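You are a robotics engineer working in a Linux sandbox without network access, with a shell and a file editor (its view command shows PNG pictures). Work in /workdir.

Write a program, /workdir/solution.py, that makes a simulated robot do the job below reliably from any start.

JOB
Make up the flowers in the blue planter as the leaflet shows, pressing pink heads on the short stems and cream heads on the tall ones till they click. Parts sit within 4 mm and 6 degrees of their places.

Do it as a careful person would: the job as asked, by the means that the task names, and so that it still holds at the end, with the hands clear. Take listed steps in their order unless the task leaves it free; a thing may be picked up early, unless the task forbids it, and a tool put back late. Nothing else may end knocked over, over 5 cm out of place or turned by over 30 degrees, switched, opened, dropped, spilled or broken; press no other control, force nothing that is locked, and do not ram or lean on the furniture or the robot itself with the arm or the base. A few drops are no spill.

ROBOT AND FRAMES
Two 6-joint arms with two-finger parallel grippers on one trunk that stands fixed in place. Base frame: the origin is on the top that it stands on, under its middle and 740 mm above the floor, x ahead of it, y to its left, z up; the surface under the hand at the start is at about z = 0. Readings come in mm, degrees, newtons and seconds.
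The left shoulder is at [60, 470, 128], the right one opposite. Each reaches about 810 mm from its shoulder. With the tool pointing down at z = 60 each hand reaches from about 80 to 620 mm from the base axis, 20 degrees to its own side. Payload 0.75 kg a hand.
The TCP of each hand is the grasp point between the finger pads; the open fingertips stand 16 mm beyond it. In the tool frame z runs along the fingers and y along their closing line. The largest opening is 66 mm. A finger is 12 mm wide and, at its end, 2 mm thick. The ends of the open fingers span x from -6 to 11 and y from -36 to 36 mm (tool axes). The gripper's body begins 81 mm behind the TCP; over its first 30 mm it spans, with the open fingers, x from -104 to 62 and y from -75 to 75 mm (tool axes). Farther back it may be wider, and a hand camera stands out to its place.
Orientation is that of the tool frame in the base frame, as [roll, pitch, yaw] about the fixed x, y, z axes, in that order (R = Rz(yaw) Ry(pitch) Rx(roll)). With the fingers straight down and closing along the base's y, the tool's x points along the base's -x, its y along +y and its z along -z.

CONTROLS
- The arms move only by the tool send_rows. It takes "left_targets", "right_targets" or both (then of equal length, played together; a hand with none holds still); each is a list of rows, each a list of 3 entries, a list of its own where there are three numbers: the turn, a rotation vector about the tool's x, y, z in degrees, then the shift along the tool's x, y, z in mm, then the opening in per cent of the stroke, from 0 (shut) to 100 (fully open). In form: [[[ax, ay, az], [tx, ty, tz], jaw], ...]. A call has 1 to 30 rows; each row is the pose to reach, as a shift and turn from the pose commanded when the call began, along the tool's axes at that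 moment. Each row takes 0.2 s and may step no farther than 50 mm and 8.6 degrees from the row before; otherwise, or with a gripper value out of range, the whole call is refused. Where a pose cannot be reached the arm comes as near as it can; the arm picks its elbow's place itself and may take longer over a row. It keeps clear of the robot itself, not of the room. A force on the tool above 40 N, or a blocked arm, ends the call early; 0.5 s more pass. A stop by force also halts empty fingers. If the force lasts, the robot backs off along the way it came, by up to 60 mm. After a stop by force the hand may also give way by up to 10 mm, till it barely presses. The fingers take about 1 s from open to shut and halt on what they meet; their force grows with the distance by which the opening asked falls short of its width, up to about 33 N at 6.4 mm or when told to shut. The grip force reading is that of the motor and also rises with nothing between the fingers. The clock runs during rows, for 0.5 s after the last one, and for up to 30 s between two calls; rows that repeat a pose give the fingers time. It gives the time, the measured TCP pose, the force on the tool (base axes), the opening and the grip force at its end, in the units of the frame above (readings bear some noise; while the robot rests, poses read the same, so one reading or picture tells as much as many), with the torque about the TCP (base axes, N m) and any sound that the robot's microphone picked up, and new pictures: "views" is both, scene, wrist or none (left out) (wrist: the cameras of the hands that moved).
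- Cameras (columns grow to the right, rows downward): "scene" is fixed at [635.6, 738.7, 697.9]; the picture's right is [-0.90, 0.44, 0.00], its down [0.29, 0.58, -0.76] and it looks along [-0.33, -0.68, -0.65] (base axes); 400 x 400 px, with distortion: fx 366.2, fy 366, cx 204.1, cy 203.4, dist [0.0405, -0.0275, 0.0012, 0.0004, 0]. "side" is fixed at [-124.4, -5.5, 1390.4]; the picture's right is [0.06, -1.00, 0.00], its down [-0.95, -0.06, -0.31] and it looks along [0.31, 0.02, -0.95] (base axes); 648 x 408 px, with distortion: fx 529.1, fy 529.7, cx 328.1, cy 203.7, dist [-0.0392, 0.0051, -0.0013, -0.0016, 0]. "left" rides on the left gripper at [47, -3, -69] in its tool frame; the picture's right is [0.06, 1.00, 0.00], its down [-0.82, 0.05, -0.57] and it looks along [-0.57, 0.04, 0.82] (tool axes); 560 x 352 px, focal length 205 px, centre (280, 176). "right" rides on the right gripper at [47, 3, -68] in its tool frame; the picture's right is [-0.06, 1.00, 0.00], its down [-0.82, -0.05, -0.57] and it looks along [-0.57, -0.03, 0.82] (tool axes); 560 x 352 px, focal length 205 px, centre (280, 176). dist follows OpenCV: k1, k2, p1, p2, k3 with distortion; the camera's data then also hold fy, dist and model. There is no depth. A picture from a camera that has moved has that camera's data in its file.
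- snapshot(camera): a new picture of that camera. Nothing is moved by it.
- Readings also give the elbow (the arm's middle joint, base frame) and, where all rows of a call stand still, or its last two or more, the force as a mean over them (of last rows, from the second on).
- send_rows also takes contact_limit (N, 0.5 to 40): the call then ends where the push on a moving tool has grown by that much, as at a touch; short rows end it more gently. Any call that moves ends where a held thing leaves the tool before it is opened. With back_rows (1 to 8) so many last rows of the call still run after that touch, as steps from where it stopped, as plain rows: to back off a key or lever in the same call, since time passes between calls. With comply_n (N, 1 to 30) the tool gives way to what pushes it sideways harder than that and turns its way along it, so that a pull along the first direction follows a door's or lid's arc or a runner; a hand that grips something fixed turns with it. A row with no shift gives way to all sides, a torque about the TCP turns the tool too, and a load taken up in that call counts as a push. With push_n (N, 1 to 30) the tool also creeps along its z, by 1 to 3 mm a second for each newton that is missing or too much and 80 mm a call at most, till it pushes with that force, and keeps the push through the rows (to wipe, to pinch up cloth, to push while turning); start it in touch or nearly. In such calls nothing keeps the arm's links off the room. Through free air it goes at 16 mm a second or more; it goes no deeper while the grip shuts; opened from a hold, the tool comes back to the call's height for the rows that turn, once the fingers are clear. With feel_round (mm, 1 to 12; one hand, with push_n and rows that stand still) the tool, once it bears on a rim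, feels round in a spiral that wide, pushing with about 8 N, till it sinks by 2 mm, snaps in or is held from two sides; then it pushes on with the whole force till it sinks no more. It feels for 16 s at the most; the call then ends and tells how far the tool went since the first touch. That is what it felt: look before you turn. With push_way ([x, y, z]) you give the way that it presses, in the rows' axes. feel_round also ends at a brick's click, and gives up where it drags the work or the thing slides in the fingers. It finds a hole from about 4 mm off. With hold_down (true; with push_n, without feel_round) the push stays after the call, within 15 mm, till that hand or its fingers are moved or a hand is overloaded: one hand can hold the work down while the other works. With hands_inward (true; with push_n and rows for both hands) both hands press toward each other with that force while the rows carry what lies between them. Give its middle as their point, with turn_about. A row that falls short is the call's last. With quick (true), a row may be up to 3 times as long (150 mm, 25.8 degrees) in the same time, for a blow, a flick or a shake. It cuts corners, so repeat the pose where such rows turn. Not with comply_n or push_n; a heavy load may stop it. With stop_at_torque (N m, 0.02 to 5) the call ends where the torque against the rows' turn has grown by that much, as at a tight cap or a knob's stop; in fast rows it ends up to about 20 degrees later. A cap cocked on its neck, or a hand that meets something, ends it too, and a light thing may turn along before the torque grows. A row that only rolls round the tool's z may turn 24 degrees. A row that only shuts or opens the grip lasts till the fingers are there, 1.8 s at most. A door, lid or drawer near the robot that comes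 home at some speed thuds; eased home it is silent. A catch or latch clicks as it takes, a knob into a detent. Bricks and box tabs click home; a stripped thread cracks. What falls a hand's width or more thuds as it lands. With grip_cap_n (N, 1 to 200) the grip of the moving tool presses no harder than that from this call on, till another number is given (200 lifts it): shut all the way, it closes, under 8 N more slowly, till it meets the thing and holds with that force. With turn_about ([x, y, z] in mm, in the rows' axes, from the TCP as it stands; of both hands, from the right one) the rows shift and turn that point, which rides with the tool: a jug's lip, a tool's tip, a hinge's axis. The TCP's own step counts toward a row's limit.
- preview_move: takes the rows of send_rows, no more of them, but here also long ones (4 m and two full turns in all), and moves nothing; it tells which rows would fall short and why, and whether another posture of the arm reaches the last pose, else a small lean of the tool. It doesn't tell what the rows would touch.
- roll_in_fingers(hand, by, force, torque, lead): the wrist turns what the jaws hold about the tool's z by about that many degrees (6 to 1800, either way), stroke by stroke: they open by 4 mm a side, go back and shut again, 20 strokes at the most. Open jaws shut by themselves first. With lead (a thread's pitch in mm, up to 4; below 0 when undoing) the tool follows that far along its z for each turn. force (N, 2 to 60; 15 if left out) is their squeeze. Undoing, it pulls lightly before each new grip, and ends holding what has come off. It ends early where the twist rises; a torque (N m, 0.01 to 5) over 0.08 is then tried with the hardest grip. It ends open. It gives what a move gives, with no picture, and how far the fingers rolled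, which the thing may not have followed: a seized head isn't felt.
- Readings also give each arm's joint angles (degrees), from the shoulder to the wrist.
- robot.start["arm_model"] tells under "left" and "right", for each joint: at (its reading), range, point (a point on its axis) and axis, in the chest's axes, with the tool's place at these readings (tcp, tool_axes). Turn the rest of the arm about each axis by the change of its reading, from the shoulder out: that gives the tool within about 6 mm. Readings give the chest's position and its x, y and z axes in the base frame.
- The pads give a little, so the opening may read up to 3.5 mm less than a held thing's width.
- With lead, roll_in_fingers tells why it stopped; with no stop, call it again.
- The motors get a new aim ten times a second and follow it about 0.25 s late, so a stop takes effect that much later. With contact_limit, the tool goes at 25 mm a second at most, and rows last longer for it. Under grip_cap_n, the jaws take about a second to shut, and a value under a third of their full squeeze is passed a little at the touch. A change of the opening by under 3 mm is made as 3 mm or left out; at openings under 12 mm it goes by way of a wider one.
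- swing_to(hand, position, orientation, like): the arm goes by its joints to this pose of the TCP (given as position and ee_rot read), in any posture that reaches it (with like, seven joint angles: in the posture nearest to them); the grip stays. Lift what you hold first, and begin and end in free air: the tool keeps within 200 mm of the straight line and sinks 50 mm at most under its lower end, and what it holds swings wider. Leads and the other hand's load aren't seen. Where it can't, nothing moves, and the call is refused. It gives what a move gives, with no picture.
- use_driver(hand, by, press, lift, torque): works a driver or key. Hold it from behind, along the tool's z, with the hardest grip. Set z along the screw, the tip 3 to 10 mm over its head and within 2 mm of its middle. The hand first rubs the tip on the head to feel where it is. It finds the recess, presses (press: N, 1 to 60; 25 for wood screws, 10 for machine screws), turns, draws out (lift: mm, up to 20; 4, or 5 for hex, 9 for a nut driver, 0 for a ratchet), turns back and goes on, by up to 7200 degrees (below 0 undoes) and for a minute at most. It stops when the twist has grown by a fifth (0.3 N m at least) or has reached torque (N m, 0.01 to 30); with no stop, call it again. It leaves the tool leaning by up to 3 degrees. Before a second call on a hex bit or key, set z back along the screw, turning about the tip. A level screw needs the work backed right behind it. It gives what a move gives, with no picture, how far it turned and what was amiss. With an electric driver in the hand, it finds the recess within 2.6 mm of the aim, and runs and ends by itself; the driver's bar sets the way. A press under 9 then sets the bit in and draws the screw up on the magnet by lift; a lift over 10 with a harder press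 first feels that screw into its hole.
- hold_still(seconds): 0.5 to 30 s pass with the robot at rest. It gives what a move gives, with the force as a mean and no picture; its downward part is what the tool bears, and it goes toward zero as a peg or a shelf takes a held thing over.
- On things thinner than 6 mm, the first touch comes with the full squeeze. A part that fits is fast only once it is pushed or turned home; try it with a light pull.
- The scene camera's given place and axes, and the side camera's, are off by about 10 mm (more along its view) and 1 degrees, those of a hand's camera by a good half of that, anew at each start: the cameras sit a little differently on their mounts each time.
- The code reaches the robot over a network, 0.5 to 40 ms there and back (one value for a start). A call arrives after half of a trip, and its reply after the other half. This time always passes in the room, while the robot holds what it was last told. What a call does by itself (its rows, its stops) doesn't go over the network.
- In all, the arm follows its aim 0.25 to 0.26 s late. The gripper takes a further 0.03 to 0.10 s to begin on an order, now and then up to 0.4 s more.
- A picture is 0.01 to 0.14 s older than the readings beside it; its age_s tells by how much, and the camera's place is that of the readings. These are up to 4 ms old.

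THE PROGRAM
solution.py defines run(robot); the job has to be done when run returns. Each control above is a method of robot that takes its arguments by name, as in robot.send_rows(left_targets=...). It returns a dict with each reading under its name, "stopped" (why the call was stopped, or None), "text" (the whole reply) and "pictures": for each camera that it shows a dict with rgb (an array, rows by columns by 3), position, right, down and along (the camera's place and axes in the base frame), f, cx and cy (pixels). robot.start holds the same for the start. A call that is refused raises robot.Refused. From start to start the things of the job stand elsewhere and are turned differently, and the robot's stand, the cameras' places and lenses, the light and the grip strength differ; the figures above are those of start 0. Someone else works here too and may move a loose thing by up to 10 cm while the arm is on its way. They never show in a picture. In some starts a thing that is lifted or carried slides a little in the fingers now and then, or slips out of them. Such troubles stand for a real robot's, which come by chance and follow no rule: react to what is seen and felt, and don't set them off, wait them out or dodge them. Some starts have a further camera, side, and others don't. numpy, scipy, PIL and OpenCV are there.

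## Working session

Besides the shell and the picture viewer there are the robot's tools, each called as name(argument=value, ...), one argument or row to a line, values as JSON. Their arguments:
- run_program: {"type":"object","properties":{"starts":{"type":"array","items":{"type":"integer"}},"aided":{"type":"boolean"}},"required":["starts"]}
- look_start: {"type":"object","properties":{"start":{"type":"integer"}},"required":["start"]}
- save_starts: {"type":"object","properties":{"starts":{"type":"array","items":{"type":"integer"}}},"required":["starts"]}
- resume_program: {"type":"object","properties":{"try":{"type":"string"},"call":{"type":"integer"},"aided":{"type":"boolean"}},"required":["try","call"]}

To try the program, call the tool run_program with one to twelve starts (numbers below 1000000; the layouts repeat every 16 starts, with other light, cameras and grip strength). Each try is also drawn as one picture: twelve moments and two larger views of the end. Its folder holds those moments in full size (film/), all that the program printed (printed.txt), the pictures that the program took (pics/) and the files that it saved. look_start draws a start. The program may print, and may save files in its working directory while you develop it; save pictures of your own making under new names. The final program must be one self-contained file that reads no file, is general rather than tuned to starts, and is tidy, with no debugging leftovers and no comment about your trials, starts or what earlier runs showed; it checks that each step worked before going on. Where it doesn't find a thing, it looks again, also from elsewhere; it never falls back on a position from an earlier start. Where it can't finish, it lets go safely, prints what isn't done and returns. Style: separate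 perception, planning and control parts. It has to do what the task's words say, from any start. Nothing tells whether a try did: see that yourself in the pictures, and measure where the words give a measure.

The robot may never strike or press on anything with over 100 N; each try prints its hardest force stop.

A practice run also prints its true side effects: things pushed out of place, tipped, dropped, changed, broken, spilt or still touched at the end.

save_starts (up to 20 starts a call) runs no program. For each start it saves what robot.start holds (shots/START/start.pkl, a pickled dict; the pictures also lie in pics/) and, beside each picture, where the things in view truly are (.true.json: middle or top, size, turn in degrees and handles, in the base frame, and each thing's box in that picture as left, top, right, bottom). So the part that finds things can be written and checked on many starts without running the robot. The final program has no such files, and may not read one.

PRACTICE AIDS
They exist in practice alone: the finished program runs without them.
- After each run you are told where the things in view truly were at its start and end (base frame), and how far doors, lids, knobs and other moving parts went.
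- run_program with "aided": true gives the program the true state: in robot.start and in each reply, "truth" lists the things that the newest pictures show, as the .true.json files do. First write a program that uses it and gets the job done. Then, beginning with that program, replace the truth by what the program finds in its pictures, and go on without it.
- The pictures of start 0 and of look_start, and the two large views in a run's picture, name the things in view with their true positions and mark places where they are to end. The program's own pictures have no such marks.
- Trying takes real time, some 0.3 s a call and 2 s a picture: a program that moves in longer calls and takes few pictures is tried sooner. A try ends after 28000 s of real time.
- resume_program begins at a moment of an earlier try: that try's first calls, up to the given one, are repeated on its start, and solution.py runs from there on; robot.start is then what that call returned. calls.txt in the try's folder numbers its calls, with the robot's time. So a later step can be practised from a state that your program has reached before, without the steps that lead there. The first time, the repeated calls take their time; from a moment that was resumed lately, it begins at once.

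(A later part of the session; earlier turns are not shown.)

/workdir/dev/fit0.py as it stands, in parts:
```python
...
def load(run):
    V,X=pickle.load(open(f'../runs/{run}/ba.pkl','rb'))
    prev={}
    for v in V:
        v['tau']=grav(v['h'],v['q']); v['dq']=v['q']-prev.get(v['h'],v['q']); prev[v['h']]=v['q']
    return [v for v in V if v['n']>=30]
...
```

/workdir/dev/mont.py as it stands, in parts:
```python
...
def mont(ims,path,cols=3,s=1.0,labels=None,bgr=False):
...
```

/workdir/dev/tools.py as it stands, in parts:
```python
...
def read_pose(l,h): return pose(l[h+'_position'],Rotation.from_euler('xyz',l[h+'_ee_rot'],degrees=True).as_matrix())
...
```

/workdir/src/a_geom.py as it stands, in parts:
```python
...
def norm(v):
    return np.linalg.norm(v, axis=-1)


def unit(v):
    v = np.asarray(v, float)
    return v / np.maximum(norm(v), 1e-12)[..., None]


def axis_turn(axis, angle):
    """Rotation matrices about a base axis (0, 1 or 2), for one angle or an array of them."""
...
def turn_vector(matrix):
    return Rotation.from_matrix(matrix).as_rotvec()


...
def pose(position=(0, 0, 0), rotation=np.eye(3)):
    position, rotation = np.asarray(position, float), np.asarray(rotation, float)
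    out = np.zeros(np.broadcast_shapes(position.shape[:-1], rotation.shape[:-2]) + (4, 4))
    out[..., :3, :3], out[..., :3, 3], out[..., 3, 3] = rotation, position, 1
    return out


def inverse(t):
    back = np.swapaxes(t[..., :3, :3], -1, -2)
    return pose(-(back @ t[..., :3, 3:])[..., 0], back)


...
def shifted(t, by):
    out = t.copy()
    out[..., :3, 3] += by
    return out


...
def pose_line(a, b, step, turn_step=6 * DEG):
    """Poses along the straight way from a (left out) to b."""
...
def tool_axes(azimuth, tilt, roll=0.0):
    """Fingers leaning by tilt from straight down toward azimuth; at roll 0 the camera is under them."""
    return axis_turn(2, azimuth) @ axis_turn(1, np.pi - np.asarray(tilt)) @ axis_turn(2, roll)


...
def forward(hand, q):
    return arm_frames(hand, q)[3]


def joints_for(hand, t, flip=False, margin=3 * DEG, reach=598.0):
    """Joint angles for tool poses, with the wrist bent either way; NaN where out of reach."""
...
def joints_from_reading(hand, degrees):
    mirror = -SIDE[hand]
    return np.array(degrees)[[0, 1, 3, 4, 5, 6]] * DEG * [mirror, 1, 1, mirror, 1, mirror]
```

```bash
cd /workdir && cat src/b_calib.py && cat dev/basic.py && cat dev/tools.py && cat dev/mont.py && cat solution.py
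```

```text
from a_geom import *
# ======================================================================================
# Perception: cameras and their calibration
# ======================================================================================


class ArmErrors:
    """How an arm differs from its readings: joint zeros, the camera's seat and a small shift."""

    SPREAD = np.r_[np.array([0.6, 0.6, 0.7, 1.8, 1.8, 1.8]) * DEG, [5.0] * 3, [0.7 * DEG] * 3, [0.7] * 3]

    def __init__(self, hand, mount):
        self.hand, self.given_mount = hand, mount
        self.values = np.zeros(15)

    @property
    def zeros(self):
        return self.values[:6]

    @property
    def mount(self):
        return pose(self.given_mount[:3, 3] + self.values[6:9], turn(self.values[9:12]) @ self.given_mount[:3, :3])

    def tool(self, q, read_pose):
        """Where the tool truly is at these readings."""
        off = forward(self.hand, q + self.zeros) @ inverse(forward(self.hand, q))
        return shifted(off @ read_pose, self.values[12:])


class View:
    """A picture of a hand camera with the readings that go with it."""

    def __init__(self, errors, picture, q, read_pose, opening):
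        self.errors, self.hand = errors, errors.hand
        self.q, self.read_pose, self.opening = q, read_pose, opening
        self.rgb = np.ascontiguousarray(picture['rgb'])
        self.focal = float(picture['f'])
        self.centre = np.array([picture['cx'], picture['cy']], float) - 0.5
        self.height, self.width = self.rgb.shape[:2]
        self.cache = {}
        self.update()

    def update(self):
        self.tool = self.errors.tool(self.q, self.read_pose)
        self.camera = self.tool @ self.errors.mount

    @property
    def eye(self):
        return self.camera[:3, 3]

    def project(self, points):
        """Pixels and depths of points in the base frame."""
        local = (np.asarray(points, float) - self.eye) @ self.camera[:3, :3]
        depth = local[..., 2]
        return self.centre + self.focal * local[..., :2] / np.maximum(depth, 1e-3)[..., None], depth

    def local_rays(self, pixels):
        flat = (np.asarray(pixels, float) - self.centre) / self.focal
        return np.concatenate([flat, np.ones_like(flat[..., :1])], -1)

    def rays(self, pixels):
        return unit(self.local_rays(pixels) @ self.camera[:3, :3].T)

    def on_level(self, pixels, z):
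        """Where the pixels' rays meet the level z; far away if they point upward."""
        rays = self.rays(pixels)
        return self.eye + rays * ((z - self.eye[2]) / np.minimum(rays[..., 2], -1e-3))[..., None]


def meet(eyes, rays):
    """The point nearest to several rays."""
    across = np.eye(3) - rays[..., :, None] * rays[..., None, :]
    return np.linalg.solve(across.sum(-3) + 1e-9 * np.eye(3), (across @ eyes[..., None]).sum(-3))[..., 0]


def features(view):
    if 'features' not in view.cache:
        grey = cv2.cvtColor(view.rgb, cv2.COLOR_RGB2GRAY)
        sift = cv2.SIFT_create(nfeatures=900, contrastThreshold=0.012, enable_precise_upscale=True)
        free = cv2.erode(open_mask(view).astype(np.uint8), np.ones((7, 7), np.uint8))
        points, words = sift.detectAndCompute(grey, free)
        if words is None:
            points, words = [], np.zeros((0, 128), np.float32)
        pixels = np.array([p.pt for p in points]).reshape(-1, 2)
        view.cache['features'] = pixels, np.sqrt(words / np.maximum(words.sum(1, keepdims=True), 1))
    return view.cache['features']


def match(a, b):
    """Index pairs of features that are each other's clear best match."""
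    words_a, words_b = features(a)[1], features(b)[1]
    if min(len(words_a), len(words_b)) < 3:
        return np.zeros((0, 2), int)
    alike = words_a @ words_b.T
    best = alike.argmax(1)
    apart = 1 - np.partition(alike, -2, axis=1)[:, -2:]
    good = (apart[:, 1] < 0.62 * apart[:, 0]) & (alike.argmax(0)[best] == np.arange(len(best)))
    return np.c_[np.flatnonzero(good), best[good]]


class Calibration:
    """Fits both arms' errors so that features seen in several pictures agree on where they are."""

    def __init__(self, errors, views):
        self.errors, self.views = list(errors.values()), views
        self.spread = np.tile(ArmErrors.SPREAD, len(self.errors))
        counts = [len(features(v)[0]) for v in views]
        first = np.r_[0, np.cumsum(counts)]
        self.owner = np.repeat(np.arange(len(views)), counts)
        self.local = np.vstack([v.local_rays(features(v)[0]) for v in views])
        self.pairs = np.vstack([match(views[i], views[j]) + first[[i, j]]
                                for i, j in itertools.combinations(range(len(views)), 2)])
        self.points, self.miss = np.zeros((0, 3)), np.inf

    def cameras(self, x):
        for errors, values in zip(self.errors, np.split(x * self.spread, len(self.errors))):
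            errors.values = values
        for view in self.views:
            view.update()
        return np.array([v.camera for v in self.views])

    def nudged_cameras(self, x):
        nudged = [self.cameras(x + step) for step in 1e-3 * np.eye(len(x))]
        return nudged, self.cameras(x)

    def pair_misses(self, cameras):
        """How many pixels each matched pair lies off its epipolar plane."""
        rays = unit(np.einsum('nij,nj->ni', cameras[self.owner, :3, :3], self.local))
        a, b = self.pairs.T
        base = unit(cameras[self.owner[a], :3, 3] - cameras[self.owner[b], :3, 3])
        plane_a, plane_b = np.cross(base, rays[a]), np.cross(base, rays[b])
        return self.views[0].focal * (plane_a * rays[b]).sum(1) / np.hypot(norm(plane_a), norm(plane_b) + 0.02)

    def fit_pairs(self):
        x = np.zeros(len(self.spread))
        for scale in (10, 8, 5, 3, 2, 1.2, 0.8, 0.6):
            nudged, cameras = self.nudged_cameras(x)
            miss = self.pair_misses(cameras)
            slope = np.stack([(self.pair_misses(c) - miss) / 1e-3 for c in nudged], 1)
            weight = 1 / (1 + (miss / scale) ** 2) ** 2 / (2 * scale) ** 2
            x -= np.linalg.solve(slope.T @ (slope * weight[:, None]) + np.eye(len(x)), slope.T @ (weight * miss) + x)
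        return x, np.abs(self.pair_misses(self.cameras(x))) < 1.0

    def tracks(self, good, cameras):
        """Chains the good pairs into tracks; gives their features, each one's track, and the points."""
        links = self.pairs[good]
        label = np.arange(len(self.owner))
        for _ in range(8):
            low = label[links].min(1)
            np.minimum.at(label, links[:, 0], low)
            np.minimum.at(label, links[:, 1], low)
        seen, track, points = [], [], []
        for name in np.flatnonzero(np.bincount(label) >= 3):
            members = np.flatnonzero(label == name)
            at = cameras[self.owner[members]]
            rays = unit(np.einsum('nij,nj->ni', at[:, :3, :3], self.local[members]))
            point = meet(at[:, :3, 3], rays)
            toward = point - at[:, :3, 3]
            near = (norm(unit(toward) - rays) < 0.012) & (norm(toward) > 60) & (norm(toward) < 1200)
            if near.sum() >= 3 and (rays[near] @ rays[near].T).min() < np.cos(10 * DEG):
                seen += list(members[near])
                track += [len(points)] * near.sum()
                points.append(point)
        return np.array(seen, int), np.array(track, int), np.array(points)

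    def fit(self):
        """Runs the fit; true if enough features agree."""
        x, good = self.fit_pairs()
        seen, track, points = self.tracks(good, self.cameras(x))
        if len(points) < 60:
            return False

        def misses(cameras, places):
            at = cameras[self.owner[seen]]
            local = np.einsum('nji,nj->ni', at[:, :3, :3], places[track] - at[:, :3, 3])
            return self.views[0].focal * (local[:, :2] / local[:, 2:] - self.local[seen, :2])

        for _ in range(5):
            nudged, cameras = self.nudged_cameras(x)
            miss = misses(cameras, points)
            weight = (1 / np.sqrt(1 + (norm(miss) / 0.5) ** 2) / 0.8)[:, None, None]
            by_x = weight * np.stack([(misses(c, points) - miss) / 1e-3 for c in nudged], -1)
            by_point = weight * np.stack([(misses(cameras, points + 0.01 * e) - miss) / 0.01 for e in np.eye(3)], -1)
            pulled = weight * miss[..., None]
            own = np.zeros((len(points), 3, 4 + len(x)))
            np.add.at(own, track, np.swapaxes(by_point, 1, 2) @ np.concatenate([by_point, pulled, by_x], -1))
            solved = np.linalg.solve(own[..., :3] + 1e-6 * np.eye(3), own[..., 3:])
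            flat = by_x.reshape(-1, len(x))
            taken = np.einsum('nki,nkj->ij', own[..., 4:], solved)
            step = -np.linalg.solve(flat.T @ flat - taken[:, 1:] + np.eye(len(x)),
                                    flat.T @ pulled.ravel() - taken[:, 0] + x)
            x += step
            points -= solved[..., 0] + solved[..., 1:] @ step
        miss = norm(misses(self.cameras(x), points))
        self.points = points[np.bincount(track, miss) / np.bincount(track) < 0.7]
        self.miss = float(np.median(miss))
        return self.miss < 1.0
import numpy as np, pickle, time
from kin import *
class B:
    def __init__(s,robot):
        s.r=robot; s.last=robot.start; s.log=[]; s.keep('start',robot.start)
        s.cmd={h:(np.array(s.last[h+'_position']),from_rpy(s.last[h+'_ee_rot'])) for h in SIDE}
        s.jaw={h:100 for h in SIDE}
    def keep(s,tag,r):
        s.log.append(dict({k:v for k,v in r.items() if k!='text'},tag=tag,cmd=dict(getattr(s,'cmd',{})),t=time.time()))
    def save(s): pickle.dump(s.log,open('log.pkl','wb'))
    def q(s,h): return q6(h,s.last[h+'_joint angles'])
    def pose(s,h): return np.array(s.last[h+'_position']),from_rpy(s.last[h+'_ee_rot'])
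    def rows(s,h,poses,jaw=None,tag='',**kw):
        if jaw is not None: s.jaw[h]=jaw
        for i in range(0,len(poses),30):
            p0,R0=s.cmd[h]; ch=poses[i:i+30]
            rows=[[Rot.from_matrix(R0.T@R).as_rotvec(degrees=True).tolist(),(R0.T@(p-p0)).tolist(),s.jaw[h]] for p,R in ch]
            k=dict(kw)
            if i+30<len(poses): k.pop('views',None)
            r=s.r.send_rows(**{h+'_targets':rows},**k); s.last=r; s.cmd[h]=ch[-1]; s.keep(tag,r)
            ex={k:v for k,v in r.items() if not k.startswith(('left_','right_','chest','text','truth','pictures','clock')) and 'allow' not in k and v}
            if ex: print(tag,ex)
            if r['stopped']: s.cmd[h]=s.pose(h); break
        return r
    def goq(s,h,q1,**kw):
        q0=s.q(h); n=1
        while True:
            P=[s.cmd[h]]+[fk(h,q0+(q1-q0)*t)[:2] for t in np.arange(1,n+1)/n]
            if all(np.linalg.norm(a[0]-b[0])<40 and Rot.from_matrix(a[1].T@b[1]).magnitude()<np.radians(8) for a,b in zip(P,P[1:])): break
            n+=1
        return s.rows(h,P[1:]+[P[-1]],**kw)
    def line(s,h,p,R,step=30,**kw):
        p0,R0=s.cmd[h]; p=np.array(p,float); v=Rot.from_matrix(R0.T@R).as_rotvec()
        n=max(1,int(np.ceil(max(np.linalg.norm(p-p0)/step,np.degrees(np.linalg.norm(v))/8))))
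        P=[(p0+(p-p0)*t,R0@Rot.from_rotvec(v*t).as_matrix()) for t in np.arange(1,n+1)/n]
        return s.rows(h,P+[P[-1]],**kw)
    def snap(s,c,tag=''):
        r=s.r.snapshot(camera=c); s.keep(tag,dict(s.last,pictures=r['pictures'],truth=r.get('truth'))); return r
    def show(s,h,tag=''):
        p,R=s.pose(h); l=s.last
        print(tag,h,'t',l['clock'],'p',p,'err',np.round(p-s.cmd[h][0],1),np.round(Rot.from_matrix(R@s.cmd[h][1].T).as_rotvec(degrees=True),1),'F',l[h+'_force'],'w',l[h+'_width'],l[h+'_finger_force'])
import sys,pickle,time,json,glob; sys.path.insert(0,'/workdir/src'); sys.path.insert(0,'/workdir/dev')
from b_calib import *
import b_calib
from mont import mont
np.set_printoptions(linewidth=200,suppress=True,precision=2)
def read_pose(l,h): return pose(l[h+'_position'],Rotation.from_euler('xyz',l[h+'_ee_rot'],degrees=True).as_matrix())
def mk_errors(start):
    E={}
    for h in SIDE:
        p=start['pictures'][h]
        E[h]=ArmErrors(h,inverse(read_pose(start,h))@pose(p['position'],np.array([p['right'],p['down'],p['along']]).T))
    return E
def old_views(run,E=None,tag=''):
    L=pickle.load(open(f'/workdir/runs/{run}/log.pkl','rb')); E=E or mk_errors(L[0]); V=[]
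    for l in L[1:]:
        for h,p in l.get('pictures',{}).items():
            if h in SIDE and l['tag'].startswith(tag):
                v=View(E[h],p,joints_from_reading(h,l[h+'_joint angles']),read_pose(l,h),l[h+'_width']); v.l=l; v.tag=l['tag']; V.append(v)
    return E,V
def open_mask0(v):
    dark=(cv2.blur(v.rgb.max(2),(3,3))<70).astype(np.uint8); dark[:120]=0
    dark=cv2.morphologyEx(dark,cv2.MORPH_OPEN,np.ones((5,5),np.uint8))
    return cv2.dilate(dark,np.ones((3,3),np.uint8))==0
if not hasattr(b_calib,'open_mask'): b_calib.open_mask=open_mask0
def ortho(v,origin,ex,ey,w,h,res=0.25):
    """picture resampled on a plane: origin at the centre, ex right, ey up"""
    a=(np.arange(int(w/res))+.5)*res-w/2;b=h/2-(np.arange(int(h/res))+.5)*res
    P=np.array(origin,float)+a[None,:,None]*np.array(ex,float)+b[:,None,None]*np.array(ey,float)
    uv,d=v.project(P); uv[d<1]=-9
    return cv2.remap(v.rgb,uv[...,0].astype(np.float32),uv[...,1].astype(np.float32),cv2.INTER_CUBIC)
def grid(im,w,h,res,step=10,x0=0,y0=0):
    im=im.copy();o=im.copy()
    for x in np.arange(np.ceil((x0-w/2)/step)*step,x0+w/2,step):
        c=int(round((x-x0+w/2)/res-.5));cv2.line(o,(c,0),(c,im.shape[0]),(255,255,255),1);cv2.putText(im,'%d'%x,(c+1,im.shape[0]-3),0,.35,(255,255,0),1)
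    for y in np.arange(np.ceil((y0-h/2)/step)*step,y0+h/2,step):
        c=int(round((h/2-(y-y0))/res-.5));cv2.line(o,(0,c),(im.shape[1],c),(255,255,255),1);cv2.putText(im,'%d'%y,(1,c-2),0,.35,(255,255,0),1)
    return cv2.addWeighted(im,.7,o,.3,0)
import cv2,numpy as np
def mont(ims,path,cols=3,s=1.0,labels=None,bgr=False):
    o=[]
    for i,im in enumerate(ims):
        if isinstance(im,str): im=cv2.imread(im)
        elif im.ndim==2: im=cv2.cvtColor(im.astype(np.uint8),cv2.COLOR_GRAY2BGR)
        elif not bgr: im=np.ascontiguousarray(im[:,:,::-1])
        if s!=1: im=cv2.resize(im,None,fx=s,fy=s,interpolation=cv2.INTER_CUBIC if s>1 else cv2.INTER_AREA)
        im=im.copy()
        if labels: cv2.putText(im,str(labels[i]),(3,14),0,0.5,(0,255,255),1)
        o.append(im)
    h=max(i.shape[0] for i in o);w=max(i.shape[1] for i in o)
    o=[cv2.copyMakeBorder(i,0,h-i.shape[0],0,w-i.shape[1],0) for i in o]
    while len(o)%cols:o.append(o[0]*0)
    cv2.imwrite(path,np.vstack([np.hstack(o[i:i+cols]) for i in range(0,len(o),cols)]))
import sys; sys.path.insert(0,'/workdir/dev')
from basic import *
def cam_pose(c,target,roll_up):
    """tool pose whose camera at c looks (10 deg off tool z) at target"""
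    d=np.array(target,float)-c; d/=np.linalg.norm(d)
    x=np.array(roll_up,float); x-=d*(x@d); x/=np.linalg.norm(x)
    R=np.array([x,np.cross(d,x),d]).T@ry(np.radians(14))
    return c-R@[47,0,-68],R
def run(robot):
    b=B(robot)
    park={h:ik(h,np.array([300,470*SIDE[h],350.]),tool_R(0,0,0)) for h in SIDE}
    for h in SIDE: b.goq(h,park[h])
    # finger masks at several openings
    for j in (100,65,35,10,0):
        b.rows('left',[b.cmd['left']]*7,jaw=j,views='wrist',tag=f'jaw{j}')
    # the left hand turns in front of the right camera
    R=tool_R(-80,0,0); p=np.array([200,135,200.])
    b.goq('left',ik('left',p,R),jaw=100)
    for c,tg in [([200,-120,370],[200,110,250]),([190,-110,235],[200,110,255])]:
        pp,RR=cam_pose(np.array(c,float),tg,[0,0,-1]); q=ik('right',pp,RR); print(pp,q)
        if q is None: continue
        b.goq('right',q)
        for jaw in (100,10):
            for roll in (range(-160,161,32) if jaw==100 else range(160,-161,-32)):
                b.goq('left',ik('left',p,tool_R(-80,0,roll)),jaw=jaw)
                b.rows('left',[b.cmd['left']]*5)
                b.snap('right',tag=f'grip{jaw}')
    b.goq('right',ik('right',np.array([200,-250,300.]),tool_R(65,40,0)))
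    b.goq('left',ik('left',np.array([250,300,250.]),tool_R(-45,0,0)),jaw=100)
    def look(h,p,az,tilt,roll,tag):
        q=ik(h,np.array(p,float),tool_R(az,tilt,roll))
        if q is None: print('no',tag); return
        b.goq(h,q); b.rows(h,[b.cmd[h]]*2,views='wrist',tag=tag)
    b.jaw['right']=100
    for p,az,t,r in [([250,-300,200],40,0,0),([250,-310,90],90,0,0),([250,-330,80],90,25,0),([250,-310,100],0,0,0),([240,-300,160],0,20,0),([320,-250,170],30,55,0),([330,-200,200],45,40,0),([300,-200,260],45,20,0)]:
        look('right',p,az,t,r,'obj')
    b.goq('right',park['right'])
    for p,az,t,r in [([171,300,200],-60,0,0),([171,310,70],-60,0,0),([165,330,75],-70,35,0),([171,300,150],-60,0,0),([270,190,80],-60,40,0),([260,170,150],-60,20,0),([200,140,100],-80,20,0),([190,60,120],0,0,0),([300,100,170],-40,20,0),([420,110,120],0,10,0),([420,50,110],0,15,0),([350,150,200],0,20,0),([430,130,200],0,30,0),([370,380,130],60,35,0),([375,420,85],45,45,0),([300,400,250],0,0,0)]:
        look('left',p,az,t,r,'obj')
    b.save()
```

```bash
cd /workdir && ls v | head -80; ls shots/0 shots/0/pics; python3 -c "
import json,glob
for s in range(16):
    seen={}
    for f in sorted(glob.glob(f'shots/{s}/pics/*.true.json')):
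        d=json.load(open(f))
        if s==0 and not seen: print(str(d)[:900])
        for t in (d if isinstance(d,list) else d.get('things',[])):
            seen[t['name']]=t
    if s<2:
        for k,t in seen.items(): print(s,k,{a:b for a,b in t.items() if a not in('name','box')})
"
```

```text
a.png
b.png
c.png
d.png
g0.png
g1.png
g2.png
g3.png
grip10.npy
grip100.npy
mask_left.png
mask_right.png
shots/0:
pics
start.pkl

shots/0/pics:
000_left.json
000_left.png
000_left.true.json
000_right.json
000_right.png
000_right.true.json
000_scene.json
000_scene.png
000_scene.true.json
000_side.json
000_side.png
000_side.true.json
{'time_s': 0.0, 'things': [{'name': 'blue stoneware planter', 'centre': [212.0, 35.0, 22.0], 'size': [272.0, 74.0, 44.0], 'yaw': -92.0, 'tilt': 0, 'foot_top_z': [0.0, 44.0]}, {'name': 'drilled oak block', 'centre': [437.0, 46.0, 25.0], 'size': [256.0, 58.0, 50.0], 'yaw': -91.0, 'tilt': 0, 'foot_top_z': [0.0, 50.0], 'box': [190, 110, 383, 176]}, {'name': 'leaf sprig', 'centre': [250.0, -300.0, 26.0], 'size': [45.0, 45.0, 122.0], 'yaw': 5.0, 'tilt': 97, 'foot_top_z': [-13.0, 65.0]}, {'name': 'leaf sprig', 'centre': [344.0, -43.0, 26.0], 'size': [45.0, 45.0, 122.0], 'yaw': 87.0, 'tilt': 97, 'foot_top_z': [-7.0, 59.0], 'box': [208, 2, 240, 118]}, {'name': 'leaf sprig', 'centre': [541.0, -31.0, 26.0], 'size': [45.0, 45.0, 122.0], 'yaw': -13.0, 'tilt': 97, 'foot_top_z': [-13.0, 65.0], 'box': [200, 172, 267, 208]}, {'name': 'leaf sprig', 'centre': [550.0, -167.0, 26.0], 'size': [45.0, 45.0, 122
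0 blue stoneware planter {'centre': [212.0, 35.0, 22.0], 'size': [272.0, 74.0, 44.0], 'yaw': -92.0, 'tilt': 0, 'foot_top_z': [0.0, 44.0]}
0 drilled oak block {'centre': [437.0, 46.0, 25.0], 'size': [256.0, 58.0, 50.0], 'yaw': -91.0, 'tilt': 0, 'foot_top_z': [0.0, 50.0]}
0 leaf sprig {'centre': [550.0, -167.0, 26.0], 'size': [45.0, 45.0, 122.0], 'yaw': -177.0, 'tilt': 97, 'foot_top_z': [-4.0, 56.0]}
0 short flower stem {'centre': [403.0, -303.0, 73.0], 'size': [7.0, 7.0, 134.0], 'yaw': -86.0, 'tilt': 0, 'foot_top_z': [6.0, 140.0]}
0 tall flower stem {'centre': [463.0, -333.0, 97.0], 'size': [7.0, 7.0, 181.0], 'yaw': -86.0, 'tilt': 2, 'foot_top_z': [6.0, 187.0]}
0 pink flower head {'centre': [433.0, 474.0, 30.0], 'size': [43.0, 42.0, 40.0], 'yaw': 81.0, 'tilt': 0, 'foot_top_z': [10.0, 50.0]}
1 blue stoneware planter {'centre': [227.0, 124.0, 22.0], 'size': [272.0, 74.0, 44.0], 'yaw': -101.0, 'tilt': 0, 'foot_top_z': [0.0, 44.0]}
1 drilled oak block {'centre': [474.0, 70.0, 25.0], 'size': [256.0, 58.0, 50.0], 'yaw': -112.0, 'tilt': 0, 'foot_top_z': [0.0, 50.0]}
1 leaf sprig {'centre': [733.0, -204.0, 16.0], 'size': [45.0, 45.0, 122.0], 'yaw': -90.0, 'tilt': 78, 'foot_top_z': [-24.0, 56.0]}
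1 short flower stem {'centre': [460.0, -266.0, 73.0], 'size': [7.0, 7.0, 134.0], 'yaw': -89.0, 'tilt': 0, 'foot_top_z': [6.0, 140.0]}
1 tall flower stem {'centre': [518.0, -299.0, 97.0], 'size': [7.0, 7.0, 181.0], 'yaw': -89.0, 'tilt': 2, 'foot_top_z': [6.0, 187.0]}
1 pink flower head {'centre': [319.0, 411.0, 30.0], 'size': [43.0, 42.0, 40.0], 'yaw': 21.0, 'tilt': 0, 'foot_top_z': [10.0, 50.0]}
```

View /workdir/start0/pics/000_side.png

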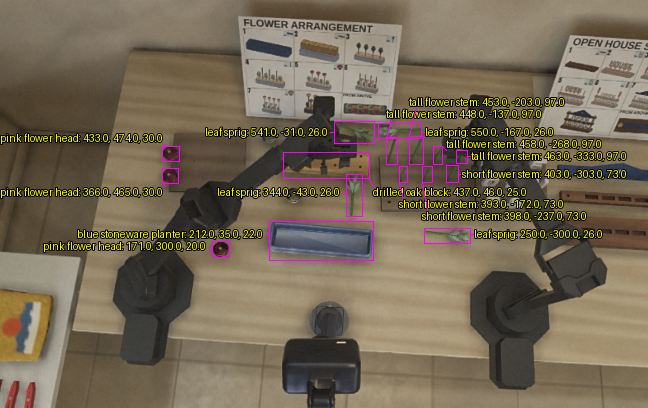

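```bash
cd /workdir && cat > dev/t3.py <<'E'
from tools import *
for run in ('004_start0','004_start16'):
    E,P=pickle.load(open(f'/workdir/runs/{run}/cal.pkl','rb'))
    for h in SIDE:
        v=E[h].values if hasattr(E[h],'values') else E[h]
        print(h,np.degrees(v[:6]),v[6:9],np.degrees(v[9:12]),v[12:])
    s=(abs(P[:,2])<9)&(P[:,0]>0)&(P[:,0]<750)&(abs(P[:,1])<700)
    Q=P[s]
    w=np.ones(len(Q))
    for i in range(20):
        A=np.c_[np.ones(len(Q)),Q[:,0]-300,Q[:,1]]
        c=np.linalg.lstsq(A*w[:,None],Q[:,2]*w,rcond=None)[0]; r=Q[:,2]-A@c; w=1/(1+(r/1.0)**2)
    print(len(P),len(Q),c[0],np.degrees(c[1:]),np.median(abs(r)))
    print(np.histogram(P[:,2],np.arange(-6,62,2))[0])
E
cd dev && python3 t3.py; cat t2.py | head -50
```

```text
left [-0.48 -0.24 -0.52 -0.26 -1.16 -1.59] [-0.17  2.81 -4.13] [ 0.41  0.32 -0.4 ] [-0.04 -0.62 -0.91]
right [ 0.04 -0.02 -0.4  -1.95  1.77  2.68] [-1.65 -4.4   7.14] [-0.86 -0.2   0.34] [0.04 0.62 0.91]
926 41 3.5080151633914904 [0.51 0.15] 2.3800014459878103
[ 1  1  5  6  5 14  7  8 10 11 12  4  4 14  8 13 25 22 26 33 43 24 31 24 25 18  8 19 13 26  9  8  3]
left [-0.49 -0.24 -0.48 -0.27 -1.16 -2.01] [ 5.69  2.85 -3.57] [ 0.07  0.51 -0.32] [-0.04 -0.57 -0.09]
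right [ 0.03 -0.12 -0.34 -1.95  1.72  2.5 ] [-5.16 -0.22 -5.94] [0.28 0.15 0.56] [0.04 0.57 0.09]
705 56 3.6943069021085986 [-0.39  0.28] 2.098862080685992
[ 6  4  4  5 12 14  6 11 13 10  6  8 11 10 10  6  8 13 19 33 29 26 13 15 23 15  2  6  7 12 15  6  6]
from tools import *
E,pts=pickle.load(open('/workdir/runs/004_start0/cal.pkl','rb'))
_,V=old_views('007_start0',E,'obj'); _,W=old_views('004_start0',E)
# holes
obs=[]
for v in V+W:
    g=v.rgb[...,0].astype(np.float32); bg=cv2.morphologyEx(g,cv2.MORPH_CLOSE,np.ones((15,15)))
    d=np.clip(1-g/np.maximum(bg,1),0,1); n,lab,st,ce=cv2.connectedComponentsWithStats(((d>.4)&(bg>110)).astype(np.uint8))
    for k in range(1,n):
        p=v.on_level(ce[k],50)
        if st[k,4]>=6 and st[k,4]<200 and abs(p[0]-437)<22 and abs(p[1]-46)<115: obs.append((v,ce[k],p,st[k,4]))
P=np.array([o[2] for o in obs]); used=np.zeros(len(P),bool);H=[]
while True:
    D=(norm(P[:,None]-P[None])<3)&~used[None]&~used[:,None]; i=D.sum(1).argmax()
    if D[i].sum()<12:break
    used|=norm(P-P[i])<10; o=[obs[j] for j in np.flatnonzero(D[i])]
    X=meet(np.array([a[0].eye for a in o]),np.array([a[0].rays(a[1]) for a in o]));H.append(X)
    dia=np.median([2*np.sqrt(a[3]/np.pi*a[0].project(X)[1]**3/204.7**2/(a[0].eye[2]-50)) for a in o])
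    print(X,len(o),P[D[i]].std(0),round(dia,1))
H=np.array(H);R=axis_turn(2,-1*DEG);print(((H-[437,46,0])@R)[np.argsort(H[:,1])].T)
ims=[]
def side(v,c,w,h,res=.2):
    d=unit((np.array(c)-v.eye)*[1,1,0]); return grid(ortho(v,c,np.cross(d,UP),UP,w,h,res),w,h,res,10,0,c[2])
ims.append(side(V[22],[366,465,30],70,70));ims.append(side(V[21],[366,465,30],70,70));ims.append(side(V[10],[171,300,20],70,70));ims.append(side(V[5],[398,-237,120],70,70))
ims=[np.hstack(ims)]
ims.append(grid(ortho(V[3],[250,-300,29],[-.087,1,0.06],[-1,-.087,0],140,70,.2),140,70,.2))
ims[1]=np.hstack([ims[1],grid(ortho(V[1],[250,-300,29],[-.087,1,0.06],[-1,-.087,0],140,70,.2),140,70,.2)])
R=axis_turn(2,-92*DEG)
ims.append(grid(ortho(V[15],[212,35,44],R[:,0],R[:,1],280,90,.2),280,90,.2))
cv2.imwrite('../v/a.png',np.vstack(ims)[...,::-1])
# gripper carving
_,G=old_views('007_start0',E,'grip')
out=[]
for tag in ('grip100','grip10'):
    xs,ys,zs=np.arange(-150,90,2.),np.arange(-100,100,2.),np.arange(-230,30,2.)
    X=np.stack(np.meshgrid(xs,ys,zs,indexing='ij'),-1).reshape(-1,3); votes=np.zeros(len(X))
    for v in G:
        if v.tag!=tag: continue
        T=E['left'].tool(joints_from_reading('left',v.l['left_joint angles']),read_pose(v.l,'left'))
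        uv,d=v.project(carry(T,X)); u=np.round(uv).astype(int); ok=(d>5)&(u[:,0]>=0)&(u[:,0]<560)&(u[:,1]>=0)&(u[:,1]<352)
        r=v.rgb.astype(int); bright=((r[...,0]-r[...,2]>22)&(r[...,0]>70))|(r[...,0]>125)
        votes[ok]+=bright[u[ok,1],u[ok,0]]
    occ=(votes<1).reshape(len(xs),len(ys),len(zs)); np.save(f'../v/{tag}.npy',occ)
    a=(occ.sum(1).T>0)*80+np.minimum(occ.sum(1).T*6,170);b=(occ.sum(0).T>0)*80+np.minimum(occ.sum(0).T*6,170)
    f=lambda m:cv2.cvtColor(cv2.resize(m[::-1].astype(np.uint8),None,fx=4,fy=4,interpolation=0),cv2.COLOR_GRAY2RGB)
    out+=[grid(f(a),240,260,.5,20,-31,-101),grid(f(b),200,260,.5,20,-1,-101)]
cv2.imwrite('../v/b.png',np.hstack(out)[...,::-1])
```

```bash
cd /workdir && cat > dev/xp.py <<'E'
"""experiment mover that works in the calibrated frame"""
import sys,os; sys.path.insert(0,'/workdir/dev')
from tools import *
SKIP=('left_','right_','chest','text','truth','pictures','clock','arm_model')
class X:
    def __init__(s,robot,cal='004_start0'):
        s.r=robot; s.last=robot.start; s.log=[]; s.f=open('out.txt','w')
        s.E=pickle.load(open(f'/workdir/runs/{cal}/cal.pkl','rb'))[0]
        s.cmd={h:read_pose(s.last,h) for h in SIDE}; s.jaw={h:100 if s.last[h+'_width']>60 else 0 for h in SIDE}
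        s.keep('start',robot.start); s.n=0
    def p(s,*a):
        print(*a,file=s.f,flush=True)
    def keep(s,tag,r): s.log.append(dict(r,tag=tag,cmd=dict(s.cmd)))
    def save(s): pickle.dump(s.log,open('log.pkl','wb'))
    def q(s,h): return joints_from_reading(h,s.last[h+'_joint angles'])
    def tool(s,h): return s.E[h].tool(s.q(h),read_pose(s.last,h))
    def ik(s,h,T,flip=None):
        if flip is None: flip=s.q(h)[4]<0
        return joints_for(h,T,flip)
    def to_read(s,h,T):
        q=s.ik(h,T); assert np.isfinite(q).all(),T
        off=forward(h,q)@inverse(forward(h,q-s.E[h].zeros))
        return inverse(off)@shifted(T,-s.E[h].values[12:])
    def took(s,tag,r):
        s.last=r; s.keep(tag,r); s.n+=1
        ex={k:v for k,v in r.items() if not k.startswith(SKIP) and 'allow' not in k and v}
        if ex: s.p('   !',s.n,tag,ex)
    def rows(s,h,P,jaw=None,tag='',**kw):
        if jaw is not None: s.jaw[h]=jaw
        for i in range(0,len(P),30):
            ch=np.array(P[i:i+30]); D=inverse(s.cmd[h])@ch
            rows=[[(turn_vector(d[:3,:3])/DEG).tolist(),d[:3,3].tolist(),s.jaw[h]] for d in D]
            k=dict(kw)
            if i+30<len(P): k.pop('views',None)
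            r=s.r.send_rows(**{h+'_targets':rows},**k); s.cmd[h]=ch[-1]; s.took(tag,r)
            if r['stopped']: s.cmd[h]=read_pose(r,h); break
        return r
    def go(s,h,T,flip=None,**kw):
        q0=s.q(h); q1=s.ik(h,T,flip)-s.E[h].zeros; assert np.isfinite(q1).all(),T
        n=1
        while True:
            P=[s.cmd[h]]+list(forward(h,q0+(q1-q0)*(np.arange(1,n+1)/n)[:,None]))
            if all(g[0]<40 and g[1]<8*DEG for g in map(pose_gap,P,P[1:])): break
            n+=1
        return s.rows(h,P[1:]+[P[-1]],**kw)
    def line(s,h,T,step=20,hold=1,**kw):
        """command += target - reading"""
        G=s.to_read(h,T); R=read_pose(s.last,h); c=s.cmd[h]
        N=pose(c[:3,3]+G[:3,3]-R[:3,3],G[:3,:3]@R[:3,:3].T@c[:3,:3])
        return s.rows(h,list(pose_line(c,N,step))+[N]*hold,**kw)
    def by(s,h,d,step=20,hold=1,**kw):
        N=shifted(s.cmd[h],np.array(d,float)); return s.rows(h,list(pose_line(s.cmd[h],N,step))+[N]*hold,**kw)
    def settle(s,h,T,tol=.7,n=5,tag='settle'):
        for i in range(n):
            s.line(h,T,8); s.show(h,T,tag)
            if norm(s.tool(h)[:3,3]-T[:3,3])<tol: break
    def grip(s,h,jaw,n=7,**kw): return s.rows(h,[s.cmd[h]]*n,jaw=jaw,**kw)
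    def snap(s,c,tag=''):
        r=s.r.snapshot(camera=c); s.keep(tag,dict(s.last,pictures=r['pictures'],truth=r.get('truth'))); s.n+=1; return r
    def truth(s,cam,*names,tag='truth'):
        t=s.snap(cam,tag)['truth']
        t=t['things'] if isinstance(t,dict) else t
        for a in t:
            if any(n in a['name'] for n in names): s.p('     T',a['name'],a['centre'],a['yaw'],a['tilt'],a['foot_top_z'])
        return t
    def show(s,h,T=None,tag=''):
        t=s.tool(h); l=s.last; R=read_pose(l,h)
        e='' if T is None else f'err {t[:3,3]-T[:3,3]} {turn_vector(t[:3,:3]@T[:3,:3].T)/DEG}'
        s.p(s.n,tag,h[0],'t',l['clock'],'p',t[:3,3],e,'lag',R[:3,3]-s.cmd[h][:3,3],'F',l.get(h+'_mean force',l[h+'_force']),'w',l[h+'_width'],l[h+'_finger_force'])
def aim(eye,target,up=(0,0,-1),off=14):
    d=unit(np.array(target,float)-eye); x=np.array(up,float); x=unit(x-d*(x@d))
    R=np.array([x,np.cross(d,x),d]).T@axis_turn(1,off*DEG)
    return pose(np.array(eye,float)-R@[47,0,-68],R)
E
cat > solution.py <<'E'
import sys; sys.path.insert(0,'/workdir/dev')
from xp import *
O=np.array([2.5,-4,3])
def run(robot):
    x=X(robot)
    try: go(x)
    finally: x.save()
def go(x):
    h='left'
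    B=np.array([437,46,50])+O
    R=tool_axes(-91*DEG,20*DEG)
    T=pose(B+[0,0,6],R)
    x.go('right',aim([250,-200,200],[330,40,40]))
    x.go(h,shifted(T,[0,0,70])); x.show(h,shifted(T,[0,0,70]))
    x.settle(h,shifted(T,[0,0,30]))
    x.snap(h,'above')
    x.line(h,shifted(T,[0,0,12]),6); x.show(h,shifted(T,[0,0,12]))
    x.settle(h,T,1,3); x.snap(h,'around'); x.snap('right','around')
    x.grip(h,0,tag='shut',views='wrist'); x.show(h,T,'shut'); x.p(x.last['text'])
    x.by(h,[0,0,40],8,3); x.show(h,None,'lift'); x.snap('right','lifted')
    x.truth('side','block','planter')
    x.by(h,[0,0,50],10,3); x.show(h,None,'lift')
    P=pose(np.array([212,35,56+6])+O,tool_axes(-92*DEG,20*DEG))
    x.line(h,shifted(P,[0,0,75]),20); x.show(h,shifted(P,[0,0,75]))
    x.settle(h,shifted(P,[0,0,55])); x.snap('right','over'); x.snap(h,'over')
    x.truth('side','block','planter')
    for z in (45,35,25,15,5,-3):
        x.line(h,shifted(P,[0,0,z]),4); x.show(h,shifted(P,[0,0,z]),'down')
    x.snap('right','in'); x.truth('side','block','planter')
    x.grip(h,100); x.show(h,P,'open')
    x.by(h,[0,0,100]); x.snap(h,'done')
    x.truth('side','block','planter')
E
```

```text
(no output)
```

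run_program(
  starts=[0],
  aided=true,
)

```text
start 0: the program ran to its end; ended at 44 s after 38 calls; force stops 1, the hardest at 52 N; side effects: none; picture: runs/008_start0/film.png
truly, at the start (base frame, mm): blue stoneware planter middle [212.0, 35.0, 22.0], turned -92.0 degrees; drilled oak block middle [437.0, 46.0, 25.0], turned -91.0 degrees; leaf sprig middle [250.0, -300.0, 26.0], turned 5.0 degrees; leaf sprig middle [344.0, -43.0, 26.0], turned 87.0 degrees; leaf sprig middle [541.0, -31.0, 26.0], turned -13.0 degrees; leaf sprig middle [550.0, -167.0, 26.0], turned -177.0 degrees; short flower stem middle [393.0, -172.0, 73.0], turned -86.0 degrees; short flower stem middle [398.0, -237.0, 73.0], turned -86.0 degrees; short flower stem middle [403.0, -303.0, 73.0], turned -86.0 degrees; tall flower stem middle [448.0, -137.0, 97.0], turned -86.0 degrees; tall flower stem middle [453.0, -203.0, 97.0], turned -86.0 degrees; tall flower stem middle [458.0, -268.0, 97.0], turned -86.0 degrees; tall flower stem middle [463.0, -333.0, 97.0], turned -86.0 degrees; pink flower head middle [171.0, 300.0, 20.0], turned 136.0 degrees; pink flower head middle [366.0, 465.0, 30.0], turned 89.0 degrees; pink flower head middle [433.0, 474.0, 30.0], turned 81.0 degrees
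truly, at the end (base frame, mm): blue stoneware planter middle [212.0, 35.0, 22.0], turned -91.0 degrees; drilled oak block middle [214.0, 32.0, 65.0], turned -91.0 degrees; leaf sprig middle [250.0, -300.0, 26.0], turned 5.0 degrees; leaf sprig middle [343.0, -45.0, 26.0], turned 87.0 degrees; leaf sprig middle [541.0, -31.0, 26.0], turned -13.0 degrees; leaf sprig middle [550.0, -167.0, 26.0], turned -177.0 degrees; short flower stem middle [393.0, -172.0, 73.0], turned -86.0 degrees; short flower stem middle [398.0, -237.0, 73.0], turned -86.0 degrees; short flower stem middle [403.0, -303.0, 73.0], turned -86.0 degrees; tall flower stem middle [448.0, -137.0, 97.0], turned -86.0 degrees; tall flower stem middle [453.0, -203.0, 97.0], turned -86.0 degrees; tall flower stem middle [458.0, -268.0, 97.0], turned -86.0 degrees; tall flower stem middle [463.0, -333.0, 97.0], turned -86.0 degrees; pink flower head middle [171.0, 300.0, 20.0], turned 136.0 degrees; pink flower head middle [366.0, 465.0, 30.0], turned 89.0 degrees; pink flower head middle [433.0, 474.0, 30.0], turned 81.0 degrees
```

```bash
cd /workdir && cat runs/008_start0/out.txt; cat runs/008_start0/printed.txt | tail; ls runs/008_start0/pics | tr '\n' ' '; cd dev; python3 -c "
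from mont import *
import glob
f=[p for p in sorted(glob.glob('../runs/008_start0/pics/*.png')) if 'side' not in p and '000' not in p]
mont(f,'../v/a.png',3,0.9,[p[-14:] for p in f])"
```

```text
2  l t 6.9 p [439.33  40.59 112.99] err [ -0.17  -1.41 -16.01] [1.24 1.52 0.08] lag [ -0.22  -0.67 -14.91] F [6.6, -5.6, 0.7] w 66.0 0.1
3 settle l t 8.5 p [439.13  42.89  88.09] err [-0.37  0.89 -0.91] [-0.09 -0.17  0.18] lag [ -0.62   0.24 -15.82] F [6.6, -5.8, -0.3] w 66.0 0.0
4 settle l t 9.4 p [439.12  42.9   88.39] err [-0.38  0.9  -0.61] [-0.09 -0.17  0.18] lag [ -1.02   1.15 -16.43] F [3.7, -4.6, -1.3] w 66.0 0.0
5 settle l t 10.4 p [439.07  42.22  92.4 ] err [-0.43  0.22  3.4 ] [-0.08 -0.08 -0.25] lag [ -1.42   1.37 -13.04] F [-2.1, 0.2, -2.3] w 66.0 0.1
6 settle l t 11.3 p [439.17  42.02  92.91] err [-0.33  0.02  3.91] [-0.08 -0.17 -0.32] lag [-1.72  1.38 -9.15] F [-1.1, 1.2, -0.8] w 66.0 0.0
7 settle l t 12.2 p [440.26  41.03  93.06] err [ 0.76 -0.97  4.06] [-0.5  -0.53  0.01] lag [-0.92  0.39 -5.17] F [-0.9, 0.4, -1.7] w 66.0 0.0
9  l t 13.8 p [440.89  40.2   85.51] err [ 1.39 -1.8  14.51] [-1.01 -0.89  0.06] lag [ 0.59 -1.49  9.17] F [0.0, -0.5, 1.5] w 66.0 0.1
10 settle l t 15.4 p [439.29  42.85  58.91] err [-0.21  0.85 -0.09] [ 0.04 -0.1   0.08] lag [ 0.33 -0.62  9.08] F [-0.1, 0.0, 1.9] w 66.0 0.1
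13 shut l t 17.6 p [439.21  42.76  58.61] err [-0.29  0.76 -0.39] [-0.24  0.1   0.11] lag [ 0.23 -0.72  8.78] F [0.28, 0.32, 5.85] w 57.9 33.0
clock: 17.6
left_position: [438.0, 51.3, 53.2]
left_ee_rot: [-179.1, 18.9, 88.0]
left_force: [0.2, -0.4, 6.9]
left_mean force: [0.28, 0.32, 5.85]
left_moment: [0.28, -0.14, 0.03]
left_width: 57.9
left_finger_force: 33.0
left_joint angles: [42.7, 38.6, 0.0, 67.5, 16.6, 63.0, -55.6]
left_elbow: [232.1, 311.0, 325.0]
right_position: [278.2, -120.4, 178.0]
right_ee_rot: [-178.6, 44.3, -106.9]
right_force: [2.5, 1.4, 0.3]
right_mean force: [1.67, 1.55, -0.76]
right_moment: [-0.04, 0.04, 0.02]
right_width: 66.0
right_finger_force: 0.0
right_joint angles: [51.5, -11.2, 0.0, 123.3, 29.5, 28.6, -42.3]
right_elbow: [60.0, -469.9, 433.8]
left joints allow a turn about the tool's z of: [120.0, -230.0]
chest position: [-0.1, -0.0, 128.0]
chest axes: [[1.0, 0.0, 0.0001], [0.0, 1.0, 0.0], [-0.0001, 0.0, 1.0]]
14 lift l t 19.8 p [435.7   46.71  71.97]  lag [ -3.07   3.18 -17.62] F [-1.94, 1.57, -5.66] w 57.9 32.5
     T blue stoneware planter [212.0, 35.0, 22.0] -92.0 0 [0.0, 44.0]
     T drilled oak block [433.0, 51.0, 38.0] -91.0 2 [9.0, 67.0]
17 lift l t 22.2 p [436.99  45.59 112.3 ]  lag [ -1.27   1.88 -27.32] F [1.2, -0.57, -6.74] w 57.9 32.8
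18  l t 25.3 p [217.35  30.19 152.28] err [ 2.85 -0.81 12.28] [ 0.16 -1.84 -0.35] lag [  1.82   1.02 -15.13] F [2.7, -6.5, -2.6] w 57.9 32.6
19 settle l t 27.1 p [212.6   30.81 135.01] err [-1.9  -0.19 15.01] [-1.25 -0.8   0.16] lag [ 0.08  0.68 -0.31] F [1.1, -2.0, -3.5] w 57.9 33.3
20 settle l t 28.2 p [213.86  31.59 124.31] err [-0.64  0.59  4.31] [-0.71 -0.39 -0.09] lag [-0.56  1.23  3.91] F [1.2, -0.5, -2.1] w 57.9 33.6
21 settle l t 29.2 p [213.88  32.12 117.9 ] err [-0.62  1.12 -2.1 ] [ 0.02 -0.05  0.08] lag [-1.2   2.38  1.84] F [-0.9, 2.6, -4.0] w 57.9 32.9
22 settle l t 30.1 p [213.68  32.41 117.98] err [-0.82  1.41 -2.02] [0.23 0.12 0.01] lag [-2.03  3.83 -0.14] F [-2.3, 4.1, -4.1] w 57.9 32.9
23 settle l t 31.1 p [214.76  30.53 120.31] err [ 0.26 -0.47  0.31] [0.23 0.13 0.11] lag [-1.77  3.38  0.18] F [-2.1, 4.7, -4.6] w 57.9 33.2
     T blue stoneware planter [212.0, 35.0, 22.0] -92.0 0 [0.0, 44.0]
     T drilled oak block [213.0, 31.0, 89.0] -92.0 0 [64.0, 114.0]
27 down l t 32.5 p [215.54  28.51 114.85] err [ 1.04 -2.49  4.85] [-0.46  0.15 -0.08] lag [-0.72  0.84  4.97] F [-1.0, -1.4, -1.6] w 57.9 32.9
28 down l t 34.1 p [215.78  30.76  99.37] err [ 1.28 -0.24 -0.63] [-0.27 -0.06  0.1 ] lag [0.52 0.61 4.32] F [-0.3, 2.2, -3.1] w 57.9 32.9
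29 down l t 35.4 p [215.59  30.83  97.57] err [ 1.09 -0.17  7.57] [-0.27 -0.06  0.1 ] lag [ 1.65  0.39 11.82] F [-1.0, 8.3, 15.3] w 57.9 33.0
30 down l t 37.1 p [215.64  29.14  94.41] err [ 1.14 -1.86 14.41] [-1.82 -1.01 -0.41] lag [ 2.88 -1.62 25.98] F [-4.1, 14.3, 24.8] w 57.9 32.4
31 down l t 39.5 p [216.39  25.08  85.42] err [ 1.89 -5.92 15.42] [-2.12 -0.91 -0.34] lag [ 4.9 -7.7 41.1] F [-4.2, 14.8, 28.5] w 57.9 32.6
32 down l t 41.4 p [216.79  22.44  69.03] err [ 2.29 -8.56  7.03] [-1.78 -0.56  0.03] lag [  7.3  -16.36  47.88] F [-1.9, 5.6, 33.4] w 57.9 32.7
     T blue stoneware planter [212.0, 35.0, 22.0] -91.0 0 [0.0, 44.0]
     T drilled oak block [214.0, 32.0, 65.0] -91.0 0 [40.0, 90.0]
   ! 35  {'stopped': 'stopped in row 1 (left hand): the force on the tool passed its limit at 52 N (the readings are from after the stop); the commanded pose is now the measured one', 'stops so far': '1, the hardest at 52 N', 'stopped in row 1 (left hand)': 'the force on the tool passed its limit at 52 N (the readings are from after the stop); the commanded pose is now the measured one'}
35 open l t 42.3 p [214.13  23.38  63.62] err [-0.37 -7.62 -1.38] [-1.14  0.16  0.46] lag [0. 0. 0.] F [-1.29, 5.84, 31.4] w 62.6 0.0
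   ! 36  {'stops so far': '1, the hardest at 52 N'}
     T blue stoneware planter [212.0, 35.0, 22.0] -91.0 0 [0.0, 44.0]
     T drilled oak block [214.0, 32.0, 65.0] -91.0 0 [40.0, 90.0]
000_left.json 000_left.png 000_right.json 000_right.png 000_scene.json 000_scene.png 000_side.json 000_side.png 010_left.json 010_left.png 013_left.json 013_left.png 014_right.json 014_right.png 015_left.json 015_left.png 018_right.json 018_right.png 019_side.json 019_side.png 029_right.json 029_right.png 030_left.json 030_left.png 031_side.json 031_side.png 039_right.json 039_right.png 040_side.json 040_side.png 044_left.json 044_left.png 045_side.json 045_side.png 
```

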